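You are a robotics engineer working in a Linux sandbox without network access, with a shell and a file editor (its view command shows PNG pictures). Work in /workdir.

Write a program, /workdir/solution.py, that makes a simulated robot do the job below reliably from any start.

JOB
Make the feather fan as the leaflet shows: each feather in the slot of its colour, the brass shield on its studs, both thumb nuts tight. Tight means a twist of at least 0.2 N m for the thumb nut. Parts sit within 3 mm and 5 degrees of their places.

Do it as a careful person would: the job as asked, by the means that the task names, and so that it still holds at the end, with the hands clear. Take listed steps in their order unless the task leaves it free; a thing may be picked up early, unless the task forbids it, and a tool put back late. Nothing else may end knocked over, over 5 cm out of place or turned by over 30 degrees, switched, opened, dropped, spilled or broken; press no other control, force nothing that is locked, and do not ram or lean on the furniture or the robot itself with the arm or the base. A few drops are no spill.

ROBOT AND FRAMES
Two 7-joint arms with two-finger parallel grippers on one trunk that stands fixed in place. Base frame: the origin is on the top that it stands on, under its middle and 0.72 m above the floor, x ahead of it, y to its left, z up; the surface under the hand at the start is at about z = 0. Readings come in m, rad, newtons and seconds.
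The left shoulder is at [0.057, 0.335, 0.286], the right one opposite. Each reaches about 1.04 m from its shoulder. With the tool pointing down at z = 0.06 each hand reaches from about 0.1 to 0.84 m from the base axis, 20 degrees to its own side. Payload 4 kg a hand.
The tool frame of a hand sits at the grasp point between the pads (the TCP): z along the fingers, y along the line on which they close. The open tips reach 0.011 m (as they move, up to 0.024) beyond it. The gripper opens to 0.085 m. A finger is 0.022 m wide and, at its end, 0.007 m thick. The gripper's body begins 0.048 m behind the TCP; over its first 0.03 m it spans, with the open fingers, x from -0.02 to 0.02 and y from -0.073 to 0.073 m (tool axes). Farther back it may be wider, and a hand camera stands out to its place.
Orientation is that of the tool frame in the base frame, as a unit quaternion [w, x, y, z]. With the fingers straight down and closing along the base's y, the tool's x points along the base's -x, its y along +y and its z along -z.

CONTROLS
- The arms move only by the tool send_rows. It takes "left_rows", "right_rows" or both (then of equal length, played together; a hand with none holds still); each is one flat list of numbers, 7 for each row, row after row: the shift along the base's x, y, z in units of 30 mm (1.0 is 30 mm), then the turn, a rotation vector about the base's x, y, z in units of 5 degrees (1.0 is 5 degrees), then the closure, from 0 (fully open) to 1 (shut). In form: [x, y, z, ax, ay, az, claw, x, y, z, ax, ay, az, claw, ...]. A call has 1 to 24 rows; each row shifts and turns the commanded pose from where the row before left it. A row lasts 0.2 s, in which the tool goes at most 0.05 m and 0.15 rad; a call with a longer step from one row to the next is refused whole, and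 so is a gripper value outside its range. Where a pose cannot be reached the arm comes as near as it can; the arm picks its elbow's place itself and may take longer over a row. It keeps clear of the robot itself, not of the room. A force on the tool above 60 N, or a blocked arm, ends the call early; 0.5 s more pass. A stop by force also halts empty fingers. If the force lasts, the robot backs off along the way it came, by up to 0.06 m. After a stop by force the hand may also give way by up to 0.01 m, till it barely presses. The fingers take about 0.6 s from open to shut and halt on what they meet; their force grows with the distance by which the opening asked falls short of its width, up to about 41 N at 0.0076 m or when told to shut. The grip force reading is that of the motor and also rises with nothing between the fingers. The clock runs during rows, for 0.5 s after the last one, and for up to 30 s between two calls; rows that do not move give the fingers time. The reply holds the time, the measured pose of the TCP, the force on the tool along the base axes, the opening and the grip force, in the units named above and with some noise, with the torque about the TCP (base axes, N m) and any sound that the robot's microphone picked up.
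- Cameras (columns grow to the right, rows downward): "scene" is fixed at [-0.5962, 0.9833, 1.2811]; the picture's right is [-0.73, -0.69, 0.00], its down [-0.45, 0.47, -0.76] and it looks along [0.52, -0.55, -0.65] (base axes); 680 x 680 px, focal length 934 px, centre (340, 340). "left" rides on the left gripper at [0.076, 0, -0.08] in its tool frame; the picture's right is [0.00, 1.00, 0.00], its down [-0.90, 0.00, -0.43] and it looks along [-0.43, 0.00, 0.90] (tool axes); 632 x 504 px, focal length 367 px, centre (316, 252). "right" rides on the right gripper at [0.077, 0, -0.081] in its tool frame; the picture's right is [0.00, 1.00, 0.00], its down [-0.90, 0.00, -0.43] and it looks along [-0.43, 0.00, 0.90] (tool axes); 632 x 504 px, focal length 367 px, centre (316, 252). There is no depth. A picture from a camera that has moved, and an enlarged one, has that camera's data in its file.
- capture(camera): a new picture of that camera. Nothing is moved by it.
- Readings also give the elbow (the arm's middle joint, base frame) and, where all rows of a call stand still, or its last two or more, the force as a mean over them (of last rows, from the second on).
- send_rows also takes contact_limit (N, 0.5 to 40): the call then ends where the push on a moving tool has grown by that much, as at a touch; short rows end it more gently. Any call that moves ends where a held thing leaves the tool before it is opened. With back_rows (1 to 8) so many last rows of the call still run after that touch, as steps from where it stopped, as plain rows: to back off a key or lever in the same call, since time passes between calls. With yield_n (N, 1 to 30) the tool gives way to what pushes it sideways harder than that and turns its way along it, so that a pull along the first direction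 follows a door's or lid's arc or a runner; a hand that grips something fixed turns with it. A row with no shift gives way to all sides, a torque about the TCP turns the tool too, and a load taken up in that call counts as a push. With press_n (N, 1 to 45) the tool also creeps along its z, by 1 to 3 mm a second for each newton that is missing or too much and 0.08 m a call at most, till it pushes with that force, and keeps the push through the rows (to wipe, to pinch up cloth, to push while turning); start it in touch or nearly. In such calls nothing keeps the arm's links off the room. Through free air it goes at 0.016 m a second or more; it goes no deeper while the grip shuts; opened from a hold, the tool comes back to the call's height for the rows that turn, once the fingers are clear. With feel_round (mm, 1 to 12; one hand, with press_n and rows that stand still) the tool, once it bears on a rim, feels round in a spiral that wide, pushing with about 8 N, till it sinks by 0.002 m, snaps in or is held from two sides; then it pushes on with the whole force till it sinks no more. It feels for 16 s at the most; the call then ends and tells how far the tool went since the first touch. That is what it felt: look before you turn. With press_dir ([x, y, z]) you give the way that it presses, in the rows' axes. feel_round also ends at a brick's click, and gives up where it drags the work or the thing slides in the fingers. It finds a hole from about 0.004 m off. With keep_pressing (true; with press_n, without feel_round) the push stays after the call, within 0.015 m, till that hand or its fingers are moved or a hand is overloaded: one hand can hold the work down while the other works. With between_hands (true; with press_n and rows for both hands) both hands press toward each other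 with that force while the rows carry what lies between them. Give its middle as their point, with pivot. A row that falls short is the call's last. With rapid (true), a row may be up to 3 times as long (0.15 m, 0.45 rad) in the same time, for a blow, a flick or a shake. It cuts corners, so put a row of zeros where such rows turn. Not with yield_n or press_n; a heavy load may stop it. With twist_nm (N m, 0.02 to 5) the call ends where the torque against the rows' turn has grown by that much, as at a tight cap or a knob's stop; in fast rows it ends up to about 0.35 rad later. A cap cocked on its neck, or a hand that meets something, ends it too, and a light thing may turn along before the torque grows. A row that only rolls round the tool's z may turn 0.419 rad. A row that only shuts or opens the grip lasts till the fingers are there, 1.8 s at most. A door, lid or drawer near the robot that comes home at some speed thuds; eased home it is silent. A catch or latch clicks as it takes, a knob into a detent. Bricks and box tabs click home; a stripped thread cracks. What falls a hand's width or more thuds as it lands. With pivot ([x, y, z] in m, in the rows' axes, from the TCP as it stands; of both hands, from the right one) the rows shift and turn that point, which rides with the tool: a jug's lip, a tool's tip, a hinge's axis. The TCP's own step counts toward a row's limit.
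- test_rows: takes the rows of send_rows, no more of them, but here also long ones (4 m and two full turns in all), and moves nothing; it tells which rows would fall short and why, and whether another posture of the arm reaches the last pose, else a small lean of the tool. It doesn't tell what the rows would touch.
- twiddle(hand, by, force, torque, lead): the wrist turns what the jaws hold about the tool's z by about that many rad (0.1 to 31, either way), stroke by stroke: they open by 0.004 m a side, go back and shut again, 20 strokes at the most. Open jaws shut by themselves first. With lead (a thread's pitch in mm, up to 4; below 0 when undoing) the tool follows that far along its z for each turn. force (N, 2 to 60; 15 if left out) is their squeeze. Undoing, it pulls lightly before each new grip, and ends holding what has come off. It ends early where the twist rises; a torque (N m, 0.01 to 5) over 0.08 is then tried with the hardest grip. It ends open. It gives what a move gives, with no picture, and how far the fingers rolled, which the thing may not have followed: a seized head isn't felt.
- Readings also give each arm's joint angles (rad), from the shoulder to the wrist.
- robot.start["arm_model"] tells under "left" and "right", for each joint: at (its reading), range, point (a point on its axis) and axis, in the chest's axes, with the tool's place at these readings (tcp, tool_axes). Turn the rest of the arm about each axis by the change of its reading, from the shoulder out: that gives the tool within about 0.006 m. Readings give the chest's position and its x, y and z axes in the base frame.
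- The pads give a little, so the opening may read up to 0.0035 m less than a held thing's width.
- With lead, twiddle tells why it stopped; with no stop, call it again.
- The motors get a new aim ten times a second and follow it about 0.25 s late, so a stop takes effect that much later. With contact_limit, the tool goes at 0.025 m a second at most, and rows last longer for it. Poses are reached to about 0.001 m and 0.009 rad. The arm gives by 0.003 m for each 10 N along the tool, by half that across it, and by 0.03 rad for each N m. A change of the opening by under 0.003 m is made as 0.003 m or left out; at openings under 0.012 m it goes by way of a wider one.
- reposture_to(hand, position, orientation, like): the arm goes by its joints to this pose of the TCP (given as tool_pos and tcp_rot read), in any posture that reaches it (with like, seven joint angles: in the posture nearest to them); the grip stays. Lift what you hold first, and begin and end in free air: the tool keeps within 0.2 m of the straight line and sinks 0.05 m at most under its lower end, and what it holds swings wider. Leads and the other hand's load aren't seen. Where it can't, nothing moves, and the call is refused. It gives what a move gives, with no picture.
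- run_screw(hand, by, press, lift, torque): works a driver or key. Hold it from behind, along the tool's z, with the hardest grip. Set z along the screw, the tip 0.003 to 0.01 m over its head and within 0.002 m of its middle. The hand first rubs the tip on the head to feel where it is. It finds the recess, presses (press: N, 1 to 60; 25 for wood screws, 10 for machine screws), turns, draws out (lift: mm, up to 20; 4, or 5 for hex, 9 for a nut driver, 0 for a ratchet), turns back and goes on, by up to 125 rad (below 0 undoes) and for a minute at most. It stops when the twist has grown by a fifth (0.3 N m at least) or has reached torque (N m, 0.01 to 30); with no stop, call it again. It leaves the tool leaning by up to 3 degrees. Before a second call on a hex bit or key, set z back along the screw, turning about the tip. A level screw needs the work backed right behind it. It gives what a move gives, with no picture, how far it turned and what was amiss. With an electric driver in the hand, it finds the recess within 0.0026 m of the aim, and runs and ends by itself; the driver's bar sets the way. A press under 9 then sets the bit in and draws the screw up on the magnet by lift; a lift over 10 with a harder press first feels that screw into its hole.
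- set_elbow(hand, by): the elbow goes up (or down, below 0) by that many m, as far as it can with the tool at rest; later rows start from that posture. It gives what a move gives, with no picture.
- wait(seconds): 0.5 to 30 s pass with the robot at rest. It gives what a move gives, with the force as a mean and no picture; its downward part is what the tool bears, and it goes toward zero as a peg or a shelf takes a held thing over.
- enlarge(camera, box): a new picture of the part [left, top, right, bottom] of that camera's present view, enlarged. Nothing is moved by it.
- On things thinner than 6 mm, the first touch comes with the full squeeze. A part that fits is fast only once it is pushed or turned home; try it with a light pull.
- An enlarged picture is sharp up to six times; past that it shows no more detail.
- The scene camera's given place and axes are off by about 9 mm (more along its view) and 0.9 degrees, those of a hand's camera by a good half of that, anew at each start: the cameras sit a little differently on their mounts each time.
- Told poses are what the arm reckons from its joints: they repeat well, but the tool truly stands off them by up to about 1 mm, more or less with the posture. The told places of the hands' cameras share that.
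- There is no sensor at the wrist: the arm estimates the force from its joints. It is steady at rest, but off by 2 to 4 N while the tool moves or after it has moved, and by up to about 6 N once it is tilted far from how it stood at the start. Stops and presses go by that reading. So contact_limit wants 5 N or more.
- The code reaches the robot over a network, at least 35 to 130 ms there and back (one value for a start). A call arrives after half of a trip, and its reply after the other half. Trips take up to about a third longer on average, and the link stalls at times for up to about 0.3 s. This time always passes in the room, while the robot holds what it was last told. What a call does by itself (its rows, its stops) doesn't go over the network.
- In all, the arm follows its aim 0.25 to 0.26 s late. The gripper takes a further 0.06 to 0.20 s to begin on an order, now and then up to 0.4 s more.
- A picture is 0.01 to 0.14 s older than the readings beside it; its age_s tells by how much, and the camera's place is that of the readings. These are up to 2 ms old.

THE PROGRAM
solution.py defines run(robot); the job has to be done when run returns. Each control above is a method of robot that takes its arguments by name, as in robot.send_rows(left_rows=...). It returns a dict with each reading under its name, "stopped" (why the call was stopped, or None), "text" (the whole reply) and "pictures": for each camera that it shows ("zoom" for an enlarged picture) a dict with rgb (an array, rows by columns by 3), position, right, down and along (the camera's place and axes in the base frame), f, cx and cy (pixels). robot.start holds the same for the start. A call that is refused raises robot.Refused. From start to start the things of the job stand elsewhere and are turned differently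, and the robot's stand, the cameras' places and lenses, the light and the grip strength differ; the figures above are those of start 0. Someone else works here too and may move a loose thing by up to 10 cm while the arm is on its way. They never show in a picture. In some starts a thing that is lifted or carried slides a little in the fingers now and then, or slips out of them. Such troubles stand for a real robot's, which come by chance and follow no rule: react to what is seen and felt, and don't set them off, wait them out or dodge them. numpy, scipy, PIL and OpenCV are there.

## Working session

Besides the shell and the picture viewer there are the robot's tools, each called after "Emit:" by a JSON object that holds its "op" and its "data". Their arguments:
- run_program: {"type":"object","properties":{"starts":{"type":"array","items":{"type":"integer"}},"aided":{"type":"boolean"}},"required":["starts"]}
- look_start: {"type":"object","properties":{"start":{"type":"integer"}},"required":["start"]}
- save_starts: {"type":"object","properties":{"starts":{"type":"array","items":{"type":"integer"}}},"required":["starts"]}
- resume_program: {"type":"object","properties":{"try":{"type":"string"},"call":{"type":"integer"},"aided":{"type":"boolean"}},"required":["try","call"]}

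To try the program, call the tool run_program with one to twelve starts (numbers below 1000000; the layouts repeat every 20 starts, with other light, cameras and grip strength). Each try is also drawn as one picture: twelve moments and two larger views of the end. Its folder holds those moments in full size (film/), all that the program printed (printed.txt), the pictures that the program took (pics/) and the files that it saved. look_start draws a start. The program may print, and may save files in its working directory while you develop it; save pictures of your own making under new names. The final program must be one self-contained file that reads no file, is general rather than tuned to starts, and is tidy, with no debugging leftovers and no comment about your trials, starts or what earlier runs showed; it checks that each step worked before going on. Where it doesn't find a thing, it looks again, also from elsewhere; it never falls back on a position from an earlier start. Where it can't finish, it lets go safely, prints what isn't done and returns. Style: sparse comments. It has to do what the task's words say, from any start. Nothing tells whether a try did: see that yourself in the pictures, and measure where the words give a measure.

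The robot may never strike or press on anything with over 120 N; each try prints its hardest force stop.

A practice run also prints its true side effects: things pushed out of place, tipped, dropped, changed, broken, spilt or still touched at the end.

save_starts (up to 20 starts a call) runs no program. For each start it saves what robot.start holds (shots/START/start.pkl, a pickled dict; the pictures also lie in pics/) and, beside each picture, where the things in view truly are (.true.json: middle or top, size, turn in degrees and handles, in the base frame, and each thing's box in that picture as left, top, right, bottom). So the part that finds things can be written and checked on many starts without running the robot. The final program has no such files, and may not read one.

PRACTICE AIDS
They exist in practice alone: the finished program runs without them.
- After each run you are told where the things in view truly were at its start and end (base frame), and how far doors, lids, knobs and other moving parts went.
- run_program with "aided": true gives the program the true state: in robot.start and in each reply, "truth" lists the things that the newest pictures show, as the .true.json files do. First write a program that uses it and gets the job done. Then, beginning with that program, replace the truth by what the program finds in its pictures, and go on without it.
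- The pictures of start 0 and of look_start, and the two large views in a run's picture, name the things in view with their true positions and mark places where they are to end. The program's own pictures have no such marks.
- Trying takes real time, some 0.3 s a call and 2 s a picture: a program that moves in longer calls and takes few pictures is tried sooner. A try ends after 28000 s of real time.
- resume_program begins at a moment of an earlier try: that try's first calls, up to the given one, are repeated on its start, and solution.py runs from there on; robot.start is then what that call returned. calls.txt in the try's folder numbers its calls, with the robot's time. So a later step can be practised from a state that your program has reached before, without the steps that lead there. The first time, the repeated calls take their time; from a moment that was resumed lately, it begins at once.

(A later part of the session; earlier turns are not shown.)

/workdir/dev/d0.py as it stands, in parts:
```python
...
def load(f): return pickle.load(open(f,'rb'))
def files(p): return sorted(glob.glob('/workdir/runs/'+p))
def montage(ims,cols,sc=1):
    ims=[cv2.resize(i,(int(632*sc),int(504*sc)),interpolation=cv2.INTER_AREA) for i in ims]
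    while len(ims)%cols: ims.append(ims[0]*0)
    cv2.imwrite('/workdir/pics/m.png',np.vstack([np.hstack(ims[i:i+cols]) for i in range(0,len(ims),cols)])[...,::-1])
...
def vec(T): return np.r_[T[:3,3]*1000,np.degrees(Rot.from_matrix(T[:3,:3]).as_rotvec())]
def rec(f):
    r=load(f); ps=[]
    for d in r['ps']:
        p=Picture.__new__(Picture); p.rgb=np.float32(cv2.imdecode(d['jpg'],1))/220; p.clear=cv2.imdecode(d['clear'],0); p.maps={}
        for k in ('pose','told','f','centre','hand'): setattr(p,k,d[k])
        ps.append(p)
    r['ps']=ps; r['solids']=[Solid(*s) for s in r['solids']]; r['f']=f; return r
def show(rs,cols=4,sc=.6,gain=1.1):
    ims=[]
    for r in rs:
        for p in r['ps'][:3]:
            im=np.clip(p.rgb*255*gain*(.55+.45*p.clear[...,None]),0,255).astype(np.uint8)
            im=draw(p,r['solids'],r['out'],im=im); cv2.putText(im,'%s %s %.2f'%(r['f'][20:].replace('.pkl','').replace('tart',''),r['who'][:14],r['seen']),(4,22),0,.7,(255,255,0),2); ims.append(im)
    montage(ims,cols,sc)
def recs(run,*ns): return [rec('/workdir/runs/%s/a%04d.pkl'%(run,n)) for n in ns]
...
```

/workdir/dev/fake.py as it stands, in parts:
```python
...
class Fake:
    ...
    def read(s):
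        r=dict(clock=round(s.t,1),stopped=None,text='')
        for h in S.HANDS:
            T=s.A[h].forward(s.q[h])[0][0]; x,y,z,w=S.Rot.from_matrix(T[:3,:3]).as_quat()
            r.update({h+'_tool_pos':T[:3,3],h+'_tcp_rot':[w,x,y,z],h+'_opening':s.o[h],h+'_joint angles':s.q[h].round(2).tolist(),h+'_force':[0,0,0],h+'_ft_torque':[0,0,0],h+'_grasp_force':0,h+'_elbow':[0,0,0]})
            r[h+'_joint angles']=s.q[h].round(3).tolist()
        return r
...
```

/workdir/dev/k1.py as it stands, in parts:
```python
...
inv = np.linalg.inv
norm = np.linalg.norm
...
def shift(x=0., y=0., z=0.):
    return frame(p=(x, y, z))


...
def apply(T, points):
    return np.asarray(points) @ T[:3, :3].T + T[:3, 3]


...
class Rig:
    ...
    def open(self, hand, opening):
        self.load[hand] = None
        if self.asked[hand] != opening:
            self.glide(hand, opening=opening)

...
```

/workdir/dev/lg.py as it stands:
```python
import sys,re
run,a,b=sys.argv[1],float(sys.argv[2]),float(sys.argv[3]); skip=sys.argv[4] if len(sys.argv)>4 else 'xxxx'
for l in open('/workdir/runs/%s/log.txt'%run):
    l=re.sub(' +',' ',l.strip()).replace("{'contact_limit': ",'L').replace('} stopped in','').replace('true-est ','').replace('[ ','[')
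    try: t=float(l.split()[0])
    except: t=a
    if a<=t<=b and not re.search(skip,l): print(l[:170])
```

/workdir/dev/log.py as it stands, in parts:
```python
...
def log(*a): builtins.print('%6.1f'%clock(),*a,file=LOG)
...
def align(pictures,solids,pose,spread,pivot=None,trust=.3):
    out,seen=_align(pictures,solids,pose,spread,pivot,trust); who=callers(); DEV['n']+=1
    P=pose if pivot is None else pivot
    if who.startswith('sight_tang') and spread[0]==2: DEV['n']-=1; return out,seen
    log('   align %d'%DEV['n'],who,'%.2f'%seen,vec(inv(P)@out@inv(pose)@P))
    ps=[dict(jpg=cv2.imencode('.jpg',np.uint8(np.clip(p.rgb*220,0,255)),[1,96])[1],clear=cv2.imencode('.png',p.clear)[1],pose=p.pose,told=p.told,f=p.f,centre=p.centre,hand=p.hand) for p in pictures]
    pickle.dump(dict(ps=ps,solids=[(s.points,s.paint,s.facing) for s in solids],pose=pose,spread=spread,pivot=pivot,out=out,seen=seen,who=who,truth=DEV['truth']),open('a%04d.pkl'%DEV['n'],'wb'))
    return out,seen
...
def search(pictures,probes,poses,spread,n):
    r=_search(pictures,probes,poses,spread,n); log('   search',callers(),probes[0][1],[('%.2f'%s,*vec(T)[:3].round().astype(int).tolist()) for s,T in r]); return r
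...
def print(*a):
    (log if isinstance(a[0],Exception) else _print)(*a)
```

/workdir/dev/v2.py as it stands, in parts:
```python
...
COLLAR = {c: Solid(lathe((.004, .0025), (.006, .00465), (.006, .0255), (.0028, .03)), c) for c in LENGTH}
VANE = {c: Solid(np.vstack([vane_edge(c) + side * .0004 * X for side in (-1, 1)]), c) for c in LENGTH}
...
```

```bash
cd /workdir/dev && python lg.py 023_start49 408 440 'search' | cut -c1-140; python lg.py 023_start51 385 450 'search|let_go|follow' | cut -c1-120 | head -12; cat > c26.py <<'E'
exec(open('d0.py').read())
def near(run,t):
    n=None
    for l in open('/workdir/runs/%s/calls.txt'%run):
        a=l.split()
        if a[0].isdigit() and float(a[1])>=t and a[3] in('capture','enlarge'):
            fs=files('%s/pics/%03d_*.png'%(run,int(a[0])))
            if fs: return cv2.imread(fs[0])[...,::-1]
if __name__=='__main__':
    a=sys.argv[1:]; montage([near('023_start'+x.split(':')[0],float(x.split(':')[1])) for x in a],4,.68)
E
python c26.py 44:178 44:190 46:640 46:690 48:520 48:530 47:1890 47:1900 49:408 49:425 49:528 50:300
```

```text
408.7 align 61 sight_tang<insert 0.54 [-0.1 -0.7 -0.1 -0.8 -0. -0.7]
408.7 align 62 sight_tang<insert 0.55 [0. -0.1 -0.1 -0.2 -0.1 -0.1]
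411.0 align 63 sight_tang<insert 0.47 [0.3 0.4 0.2 0. 0.5 -0. ]
411.0 align 64 sight_tang<insert 0.47 [-0. 0. 0.1 0.1 0.1 -0. ]
411.0 align 65 sight_socket<insert 0.51 [0.2 0.3 0.1 0. 0. -0. ]
411.0 held [-0.3 -0.1 0. ] yaw 90.0 tilt 0 o 0.0115
414.8 stop L9 row 6 ( F [-0.7, -2.4, 1.3] o 0.0115
416.9 IN u=-0.5
420.8 align 66 sight_collar<deliver 0.53 [-0.4 0.6 -0.5 0. 0. -0. ]
420.8 share 1.00 red
420.8 DONE [0.3 1.1 -0.5] yaw 90.0 tilt 1
420.8 ## red [300.0, 327.0] -> 40 left (-165, 30) call 201 real 570
424.5 align 67 sight_collar<transfer 0.50 [0.4 0.4 -0.4 0. 0. -0. ]
424.5 share 1.00 red
428.3 seized left (-165, 30) 0.0115 31.3
431.5 route left 1 0.14 m 0.4 rad x 0.34-0.40 z<0.15 q6 1.3 1.4
433.4 align 68 sight_tang<insert 0.49 [-0. 1.3 -0.7 0.7 0.1 0.5]
433.4 align 69 sight_tang<insert 0.50 [0.1 0.1 -0.2 0.2 0.1 -0. ]
435.7 align 70 sight_tang<insert 0.45 [-0.4 0.2 0.2 -0.1 -0.7 -0. ]
435.7 align 71 sight_tang<insert 0.45 [-0. 0. 0. -0. 0.2 -0.1]
435.7 align 72 sight_socket<insert 0.32 [-0.8 -0.3 0.2 0. 0. 0. ]
435.7 held [-0.1 0.1 -0.5] yaw 91.0 tilt 40 o 0.0115
398.5 align 37 seek<fetch 0.44 [0.2 0.2 -0.6 -0.1 -0. 0. ]
398.5 MISHAP fetch the thumb nut lies out of reach [0.04, 0.016]
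398.5 the thumb nut lies out of reach
417.3 ODD [('brass shield', [0.285, 0.086, 0.058], -90.0, 0), ('thumb nut', [0.267, 0.051, 0.041], -73.0, 0), ('thumb nu
417.3 # start_nut call 177 real 454
417.3 MISHAP fetch the thumb nut lies out of reach [0.04, 0.016]
417.3 the thumb nut lies out of reach
422.3 ODD [('brass shield', [0.285, 0.086, 0.058], -90.0, 0), ('thumb nut', [0.267, 0.051, 0.041], -73.0, 0), ('thumb nu
422.3 # start_nut call 184 real 462
422.3 MISHAP fetch the thumb nut lies out of reach [0.04, 0.016]
422.3 the thumb nut lies out of reach
427.4 ODD [('brass shield', [0.285, 0.086, 0.058], -90.0, 0), ('thumb nut', [0.267, 0.051, 0.041], -73.0, 0), ('thumb nu
```

View /workdir/pics/m.png

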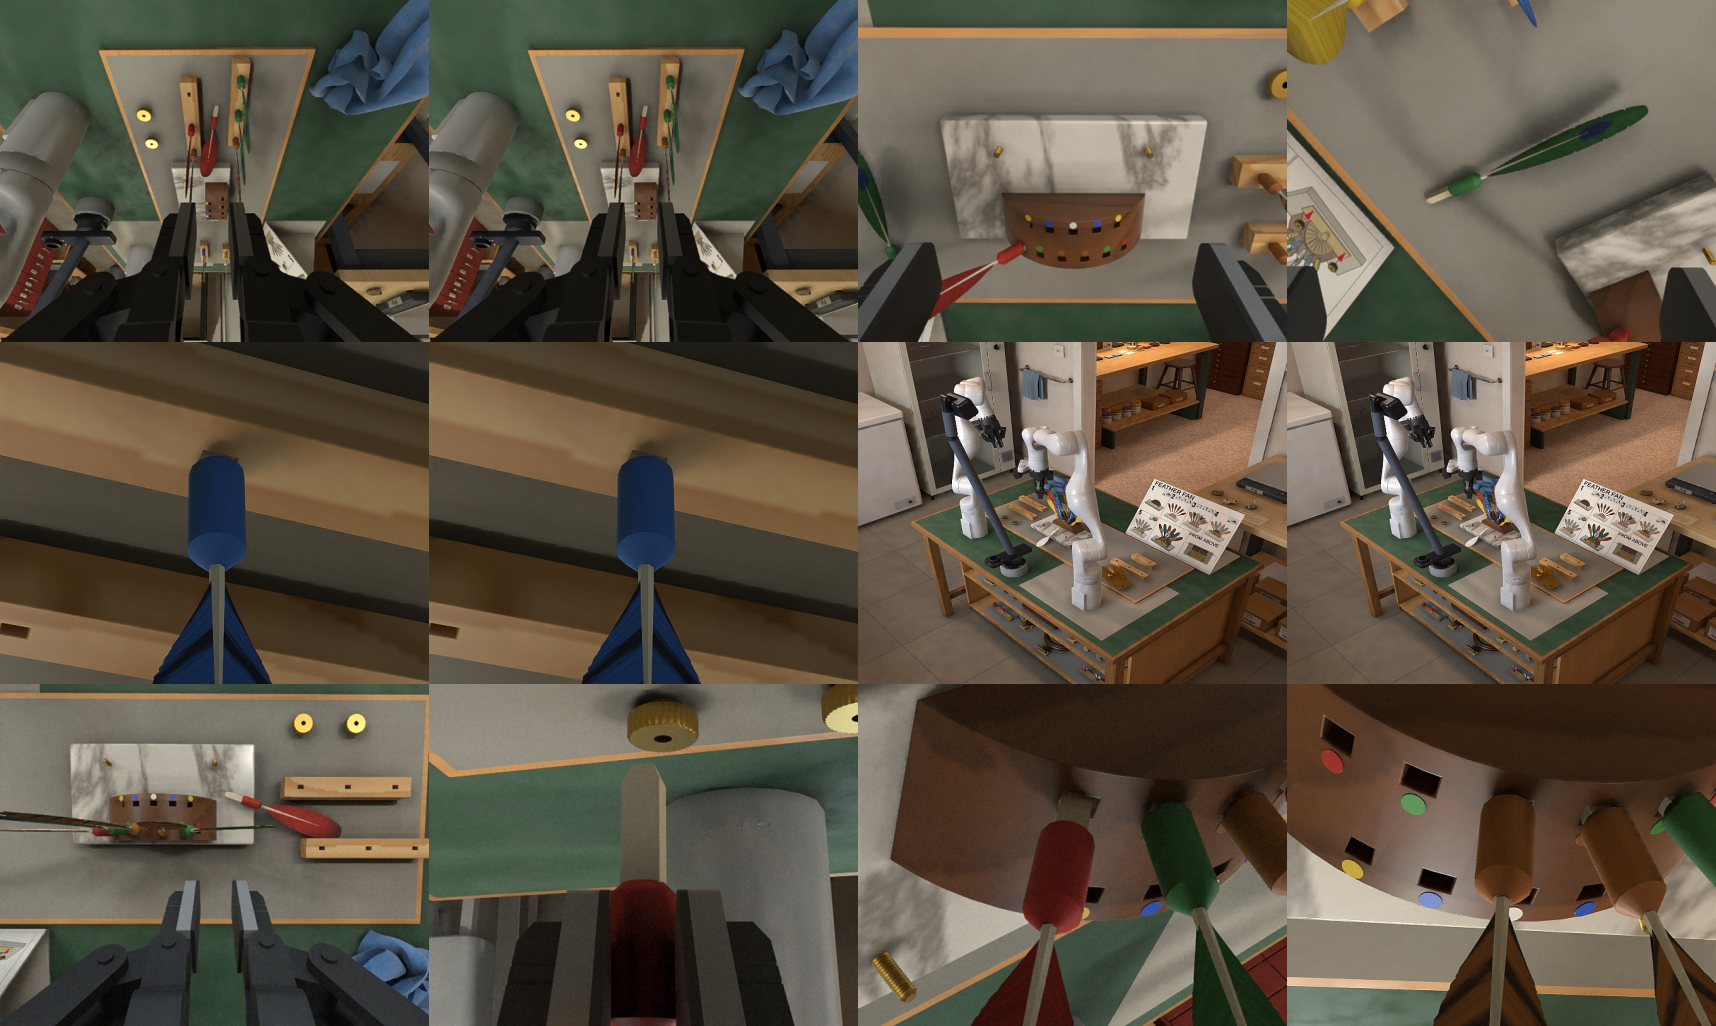

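```bash
cd /workdir/dev && python lg.py 023_start49 435.8 475 'search' | cut -c1-140 | head -14
```

```text
441.2 IN u=-0.9
445.9 align 73 sight_collar<deliver 0.11 [0. 0.2 -0.9 -0. -0. 0. ]
445.9 share 0.99 red
445.9 DONE [5.4 13.5 7.4] yaw 90.0 tilt 49
445.9 # fill call 219 real 607
445.9 ## yellow [375.0, -264.0] -> [300.0, 265.0] left (-105, 42) call 219 real 618
464.7 align 74 sight_collar<transfer 0.43 [4.1 -0.8 -0.5 0. 0. -0. ]
464.7 share 0.94 yellow
468.1 seized left (-105, 42) 0.0115 31.8
471.3 route left 2 0.71 m 1.4 rad x 0.31-0.45 z<0.30 q6 0.7 1.2
```

```bash
cd /workdir/dev
cat > c27.py <<'E'
exec(open('d0.py').read())
import re
R=[]
for f in files('019*/log.txt')+files('02[013]*/log.txt'):
    L=open(f).read().split('\n'); tgt=None
    for i,l in enumerate(L):
        m=re.search(r'## (\w+) .* -> (-?\d+|\[.*\]) (\w+) (\(.*\))',l)
        if m: tgt=m.groups()
        if '# pick_up' in l or '# shelve' in l: tgt=('?','?','?','?')
        m=re.search(r'align (\d+) sight_collar<deliver ([\d.]+) \[(.*)\]',l)
        if m:
            d=[x for x in L[i+1:i+4] if 'DONE' in x]; o=re.search(r'\[(.*)\].*tilt (\d+)',d[0]) if d else None
            R.append(dict(f=os.path.dirname(f)+'/a%04d.pkl'%int(m[1]),seen=float(m[2]),v=[float(x) for x in m[3].split()][:3],tgt=tgt,off=[float(x) for x in o[1].split()] if o else None,tilt=o and int(o[2])))
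pickle.dump(R,open('post.pkl','wb'))
if __name__=='__main__':
    from collections import defaultdict
    G=defaultdict(list)
    for r in R: G[r['tgt'][1] if '[' not in r['tgt'][1] else 'hole',r['tgt'][3]].append(r)
    for k,v in G.items():
        if len(v)>3: print(k,len(v),'seen',np.percentile([r['seen'] for r in v],[0,25,50]).round(2),'z',np.percentile([r['v'][2] for r in v],[0,50,100]).round(1),'true z',np.percentile([r['off'][2] for r in v if r['off']],[0,50,100]).round(1))
    for r in R:
        if not r['off'] or r['off'][2]>1.5 or abs(r['off'][1])>8 or r['seen']<.17: print(r['f'][14:],r['tgt'],r['seen'],r['v'],r['off'],r['tilt'])
E
python c27.py
```

```text
('-40', '(-75, 42)') 18 seen [0.42 0.5  0.53] z [-2.  -1.2 -0.6] true z [-1.8 -1.  -0.2]
('-24', '(-165, 30)') 19 seen [0.27 0.3  0.32] z [-3.  -1.9 -1.1] true z [-2.5 -2.1 -1.6]
('-8', '(-165, 30)') 20 seen [0.36 0.4  0.42] z [-2.9 -1.8 -1. ] true z [-2.2 -2.  -1. ]
('8', '(-165, 35)') 6 seen [0.39 0.4  0.42] z [-3.9 -3.2 -2.5] true z [-2.1 -2.  -1.9]
('24', '(-105, 42)') 18 seen [0.21 0.29 0.32] z [-4.  -1.6 -0.4] true z [-2.4 -1.9  3.2]
('40', '(-165, 30)') 16 seen [0.11 0.5  0.52] z [-3.6 -2.6 -0.5] true z [-1.6 -0.6  7.4]
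('hole', '(-105, 42)') 24 seen [0.28 0.39 0.43] z [-1.5 -0.9 -0.2] true z [0. 0. 0.]
('32', '(45, 35)') 15 seen [0.28 0.43 0.47] z [-1.6 -1.  -0.2] true z [-2.2 -1.6 -1.2]
('hole', '(-165, 30)') 14 seen [0.36 0.52 0.57] z [-1.3 -0.7  0.3] true z [0. 0. 0.]
('16', '(15, 25)') 10 seen [0.56 0.63 0.66] z [-1.3 -0.2  0.4] true z [-1.1 -0.9 -0.6]
('-32', '(-45, 35)') 6 seen [0.29 0.38 0.5 ] z [-1.7 -1.2 -0.2] true z [-2.  -1.9 -1.4]
('hole', '(165, 30)') 9 seen [0.36 0.44 0.48] z [-1.3 -0.6  0.4] true z [0. 0. 0.]
('0', '(15, 25)') 7 seen [0.33 0.38 0.41] z [-2.1 -0.7  0.5] true z [-1.5 -1.5 -1.5]
('-16', '(15, 35)') 7 seen [0.52 0.53 0.54] z [-1.7 -1.1 -0.6] true z [-1.1 -0.9 -0.7]
('-32', '(-15, 22)') 4 seen [0.56 0.56 0.59] z [-1.4 -0.4  0. ] true z [-2.1 -1.8 -1.7]
('8', '(-165, 30)') 13 seen [0.36 0.44 0.46] z [-3.4 -2.8 -2.2] true z [-2.1 -1.9 -1. ]
('?', '?') 19 seen [0.13 0.34 0.46] z [-1.8 -0.9  0. ] true z [-2.5  0.   0. ]
('-32', '(-15, 25)') 4 seen [0.05 0.44 0.57] z [-1.1 -0.7 -0.3] true z [-2.  -2.  -1.9]
('-16', '(-15, 30)') 4 seen [0.52 0.61 0.65] z [-1.3 -1.   0. ] true z [-1.6 -1.  -0.7]
('16', '(15, 30)') 4 seen [0.65 0.65 0.67] z [-0.3 -0.1  0.3] true z [-1.1 -0.8 -0.8]
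019_start21/a0080.pkl ('yellow', '[300.0, 265.0]', 'left', '(-105, 42)') 0.41 [0.1, -0.0, -1.3] None None
019_start22/a0067.pkl ('yellow', '[299.0, 265.0]', 'left', '(-105, 42)') 0.39 [-0.6, 0.0, -1.0] None None
019_start25/a0081.pkl ('yellow', '[300.0, 264.0]', 'left', '(-105, 42)') 0.32 [0.6, -0.2, -0.8] None None
020_start30/a0045.pkl ('green', '24', 'left', '(-105, 42)') 0.3 [0.7, -0.3, -1.4] None None
021_start36/a0059.pkl ('green', '24', 'left', '(-105, 42)') 0.27 [-0.9, 0.3, -4.0] [0.5, 16.5, 3.2] 28
021_start39/a0075.pkl ('yellow', '-32', 'left', '(-15, 25)') 0.05 [0.0, 0.1, -0.9] None None
023_start47/a0160.pkl ('?', '?', '?', '?') 0.13 [0.0, -1.2, -0.7] [-0.3, -2.9, -0.5] 3
023_start49/a0073.pkl ('red', '40', 'left', '(-165, 30)') 0.11 [0.0, 0.2, -0.9] [5.4, 13.5, 7.4] 49
```

```bash
cd /workdir/dev && cat > c28.py <<'E'
exec(open('d0.py').read())
R=load('post.pkl'); out=[]
for r in R:
    q=rec(r['f']); col=q['solids'][0].paint
    res=[]
    for look,spread in (([COLLAR[col]],(.6,.6,4,3,1,0)),([COLLAR[col],COLLAR[col],VANE[col]],(.6,.6,4,3,1.5,0))):
        pose,seen=align(q['ps'],look,q['pose'],spread,q['pose']@shift(z=-.005)); res.append(np.r_[seen,vec(inv(q['pose'])@pose)[2:5]])
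    out.append(res)
    if r['seen']<.2 or (r['off'] and r['off'][2]>1): print(r['f'][14:],*res)
out=np.array(out); good=np.array([r['seen']>=.2 and not(r['off'] and r['off'][2]>1) for r in R])
for k in (0,1): print(np.percentile(out[good,k],[0,1,5,50,95,99,100],axis=0).T)
E
time python c28.py
```

```text
020_start32/a0051.pkl [ 0.53  -0.547 -0.317  0.789] [ 0.633  0.09  -0.567  2.365]
021_start36/a0059.pkl [ 0.258 -3.611 -1.63  -0.292] [ 0.271 -2.026 -1.044 -0.189]
021_start39/a0075.pkl [ 0.058 -0.741  0.606 -0.071] [ 0.059 -0.677 -0.91  -0.031]
023_start47/a0160.pkl [ 0.288 -0.711  2.413  0.077] [ 0.31  -0.664  2.377 -0.03 ]
023_start49/a0073.pkl [ 0.333  2.045 -5.408 -0.052] [ 0.597  6.644 -5.482  1.847]
[[ 0.22   0.243  0.273  0.495  0.668  0.699  0.763]
 [-3.809 -3.56  -3.017 -1.17  -0.097  0.257  0.868]
 [-3.093 -2.335 -1.339  0.097  1.16   1.86   2.741]
 [-0.637 -0.548 -0.394  0.028  0.494  0.875  1.078]]
[[ 0.253  0.279  0.304  0.52   0.664  0.703  0.752]
 [-3.746 -3.537 -2.948 -1.144  0.211  0.547  0.945]
 [-2.987 -2.248 -1.908  0.038  1.497  1.965  2.585]
 [-1.912 -1.499 -1.151 -0.023  1.078  1.4    1.548]]
real	0m20.685s
user	0m18.425s
sys	0m0.174s
```

```bash
cd /workdir/dev && cat > c29.py <<'E'
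exec(open('d0.py').read())
import re
H=np.array([(.3,.265),(.3,.327),(.3,.389),(.38,.295),(.38,.357),(.38,.419),(.3,-.235),(.3,-.297),(.3,-.359),(.38,-.265),(.38,-.327)])
out=[]
for f in files('019*/log.txt')+files('02[013]*/log.txt'):
    for m in re.finditer(r'align (\d+) sight_collar<transfer ([\d.]+)',open(f).read()):
        q=rec(os.path.dirname(f)+'/a%04d.pkl'%int(m[1])); col=q['solids'][0].paint
        if q['spread'][0]<2: continue
        res=[]
        for look,spread in (([COLLAR[col]],(3,3,.5,0,0,0)),([COLLAR[col],COLLAR[col],VANE[col]],(3,3,.5,1,1,0))):
            pose,seen=align(q['ps'],look,q['pose'],spread,q['pose']@shift(z=-.005)); c=apply(pose,.015*Z)[:2]; e=c-H[norm(H-c,axis=1).argmin()]; res.append(np.r_[seen,e*1000])
        out.append(res)
        if min(res[0][0],res[1][0])<.22 or np.abs(res[1][1:]).max()>2.2: print(q['f'][14:],col,*res)
out=np.array(out)
for k in (0,1): print(np.percentile(out[:,k],[0,1,5,50,95,99,100],axis=0).T)
E
time python c29.py
```

```text
019_start21/a0118.pkl white [ 0.504 -2.666 -0.912] [ 0.516 -2.878 -0.989]
019_start21/a0123.pkl blue [ 0.522 -3.123 -0.079] [ 0.524 -3.145 -0.142]
019_start23/a0016.pkl red [ 0.406 -0.456 -1.496] [ 0.494 -0.661 -2.249]
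019_start23/a0054.pkl green [ 0.216 -0.399 -1.174] [ 0.209 -0.756 -2.687]
019_start25/a0045.pkl green [ 0.269 -0.096 -3.247] [ 0.275 -0.112 -3.279]
020_start30/a0040.pkl green [ 0.23   0.082 -3.291] [ 0.264 -0.27  -4.921]
020_start31/a0040.pkl green [ 0.211 -0.248 -0.973] [ 0.227 -0.233 -0.994]
020_start31/a0116.pkl blue [ 0.363 -0.698 -2.052] [ 0.43  -0.831 -2.54 ]
021_start36/a0060.pkl red [ 0.076 -0.397 -1.154] [ 0.088  0.497 -0.903]
021_start38/a0044.pkl green [ 0.202 -0.182  0.483] [ 0.217 -0.18   0.369]
021_start39/a0078.pkl yellow [   0.141   -2.769 -243.08 ] [   0.149   -2.833 -243.017]
021_start39/a0089.pkl yellow [   0.112   -1.522 -242.169] [   0.149    1.544 -241.088]
023_start46/a0016.pkl red [ 0.354 -0.575 -1.399] [ 0.459 -0.329 -2.363]
023_start46/a0154.pkl green [ 0.212 -0.813 -0.108] [ 0.231 -0.92  -0.473]
023_start49/a0044.pkl green [ 0.248 -0.437 -2.823] [ 0.271 -0.546 -3.329]
023_start50/a0044.pkl green [ 0.271  0.025 -3.259] [ 0.302  0.017 -3.214]
023_start50/a0064.pkl green [0.217 0.634 0.151] [ 0.24   0.723 -0.078]
[[   0.076    0.177    0.248    0.453    0.574    0.593    0.605]
 [  -3.123   -2.363   -1.478   -0.294    0.832    1.235    1.535]
 [-243.08    -3.272   -1.499   -0.133    1.056    1.558    1.683]]
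[[   0.088    0.185    0.271    0.499    0.608    0.631    0.65 ]
 [  -3.145   -2.418   -1.541   -0.278    0.96     1.386    1.695]
 [-243.017   -3.982   -1.758   -0.186    0.997    1.453    1.673]]
real	0m25.048s
user	0m21.893s
sys	0m0.195s
```

```bash
cd /workdir/dev && python lg.py 023_start46 217 705 'route|share|align.*examine|follow|let_go|fill' | cut -c1-165 | grep -v "align" | head -22; python lg.py 023_start47 1833 1990 'route|share|align|follow|fill' | cut -c1-170 | head -20; cat > c30.py <<'E'
exec(open('d0.py').read())
import re
def ex(run,t):
    n=None
    for l in open('/workdir/runs/%s/log.txt'%run):
        m=re.search(r'([\d.]+) +align (\d+) examine',l)
        if m and float(m[1])<=t: n=int(m[2])
    return recs(run,n)[0]
if __name__=='__main__':
    rs=[ex('023_start46',702),ex('023_start43',464),ex('023_start47',1990),ex('023_start48',537)]
    show(rs,3,.72)
E
python c30.py
```

```text
217.5 search find_foot<sight_dots green [('0.89', 310, 84, 0)]
217.5 ODD [('green feather', [0.355, -0.119, 0.024], 180.0, 82), ('feather board', [0.33, 0.0, 0.016], -90.0, 0)]
217.5 # recover call 84 real 306
225.7 search find_feather<recover green [('0.70', 424, -119, 14), ('0.69', 424, -121, 13), ('0.67', 416, -120, 23), ('0.51', 406, -125, -1), ('0.50', 401, -125, 5), 
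246.3 search examine<recover green [('0.86', 424, -121, 16)]
246.3 examined [422. -119.7 18.5 -106.7 -34.7 111.8] [-0.6 -5.3 0. ] yaw 180.0 tilt 82
274.0 search examine<recover green [('0.88', 419, -121, 20)]
274.0 examined [421.9 -120.8 17.2 104.4 -37.1 -110.8] [-2.1 4.1 0.1] yaw 180.0 tilt 82
301.4 search examine<recover green [('0.76', 422, -120, 17)]
301.4 examined [420.7 -120. 16.4 100.5 -6.8 -140.3] [13.6 -3.6 -2.3] yaw 180.0 tilt 82
340.0 search find_feather<recover green [('0.67', 421, -121, 12), ('0.63', 425, -120, 13), ('0.59', 418, -120, 29), ('0.51', 413, -119, 41), ('0.51', 412, -121, 45),
360.6 search examine<recover green [('0.88', 423, -120, 16)]
360.6 examined [422.1 -120.9 16.5 104.3 -37.1 -111. ] [-2.5 4.4 0.4] yaw 180.0 tilt 82
391.0 search examine<recover green [('0.90', 422, -120, 18)]
391.0 examined [421.5 -121. 17.6 105. -37. -111.1] [-2. 4.1 -0.3] yaw 180.0 tilt 82
417.1 search examine<recover green [('0.86', 423, -119, 16)]
417.1 examined [421.8 -121. 17. 105.4 -35.6 -112.3] [-2.2 3.8 0.1] yaw 180.0 tilt 82
442.7 search find_feather<recover green [('0.71', 411, -102, 43), ('0.66', 407, -91, 60), ('0.59', 370, -125, 19), ('0.57', 381, -40, 137), ('0.57', 399, -82, 74), (
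480.5 search examine<recover green [('0.34', 416, -117, 47)]
480.5 examined [413.5 -118. 43.6 -82.6 -14.9 111.8] [23.1 34.8 -21.6] yaw 180.0 tilt 82
512.6 search examine<recover green [('0.22', 401, -100, 54)]
512.6 examined [397.8 -103. 53.4 85.4 -40.9 -136. ] [49.1 0.2 -43.6] yaw 180.0 tilt 82
1839.4 seized right (15, 45) 0.0116 29.8
1854.6 search find_hole<sight_socket shade [('0.03', 378, 296, 32)]
1854.6 held [5.6 2.2 -3.8] yaw 93.0 tilt 2 o 0.0116
1856.2 stop L10 row 8 ( F [3.1, 1.2, 0.7] o 0.0
1858.4 MISHAP insert the part slipped in the right hand [0.016, 0.0]
1860.4 the part slipped in the right hand
1860.4 # let_go call 884 real 2809
1870.0 search find_foot<sight_dots green [('0.20', 313, 85, -2)]
1872.3 search find_foot<sight_dots green [('0.40', 310, 84, -3)]
1876.2 search find_foot<sight_dots green [('0.59', 310, 84, -1)]
1876.2 ODD [('white feather', [0.472, 0.326, 0.013], 103.0, 97), ('feather board', [0.33, 0.0, 0.016], -90.0, 0)]
1876.2 # recover call 896 real 2828
1905.4 search find_feather<recover white [('0.92', 248, 99, 25), ('0.89', 248, 122, 23), ('0.89', 348, 202, 28), ('0.88', 271, 197, 28), ('0.87', 247, 184, 25), ('0.83', 
1921.2 search examine<recover white [('0.89', 248, 181, 19)]
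1921.2 examined [249.2 180.7 17.8 79.2 21.8 -20.6] [196.2 120.8 -177.5] yaw 103.0 tilt 97
1937.6 search examine<recover white [('0.89', 347, 203, 31)]
1937.6 examined [348.3 201. 30.4 115.6 -11.8 -114. ] [-18.1 -110.3 -181.3] yaw 103.0 tilt 97
1953.3 search examine<recover white [('0.90', 271, 197, 31)]
1953.3 examined [267.6 200.2 30.1 -15.5 90.6 -20.8] [-42.3 132.6 151.8] yaw 103.0 tilt 97
```

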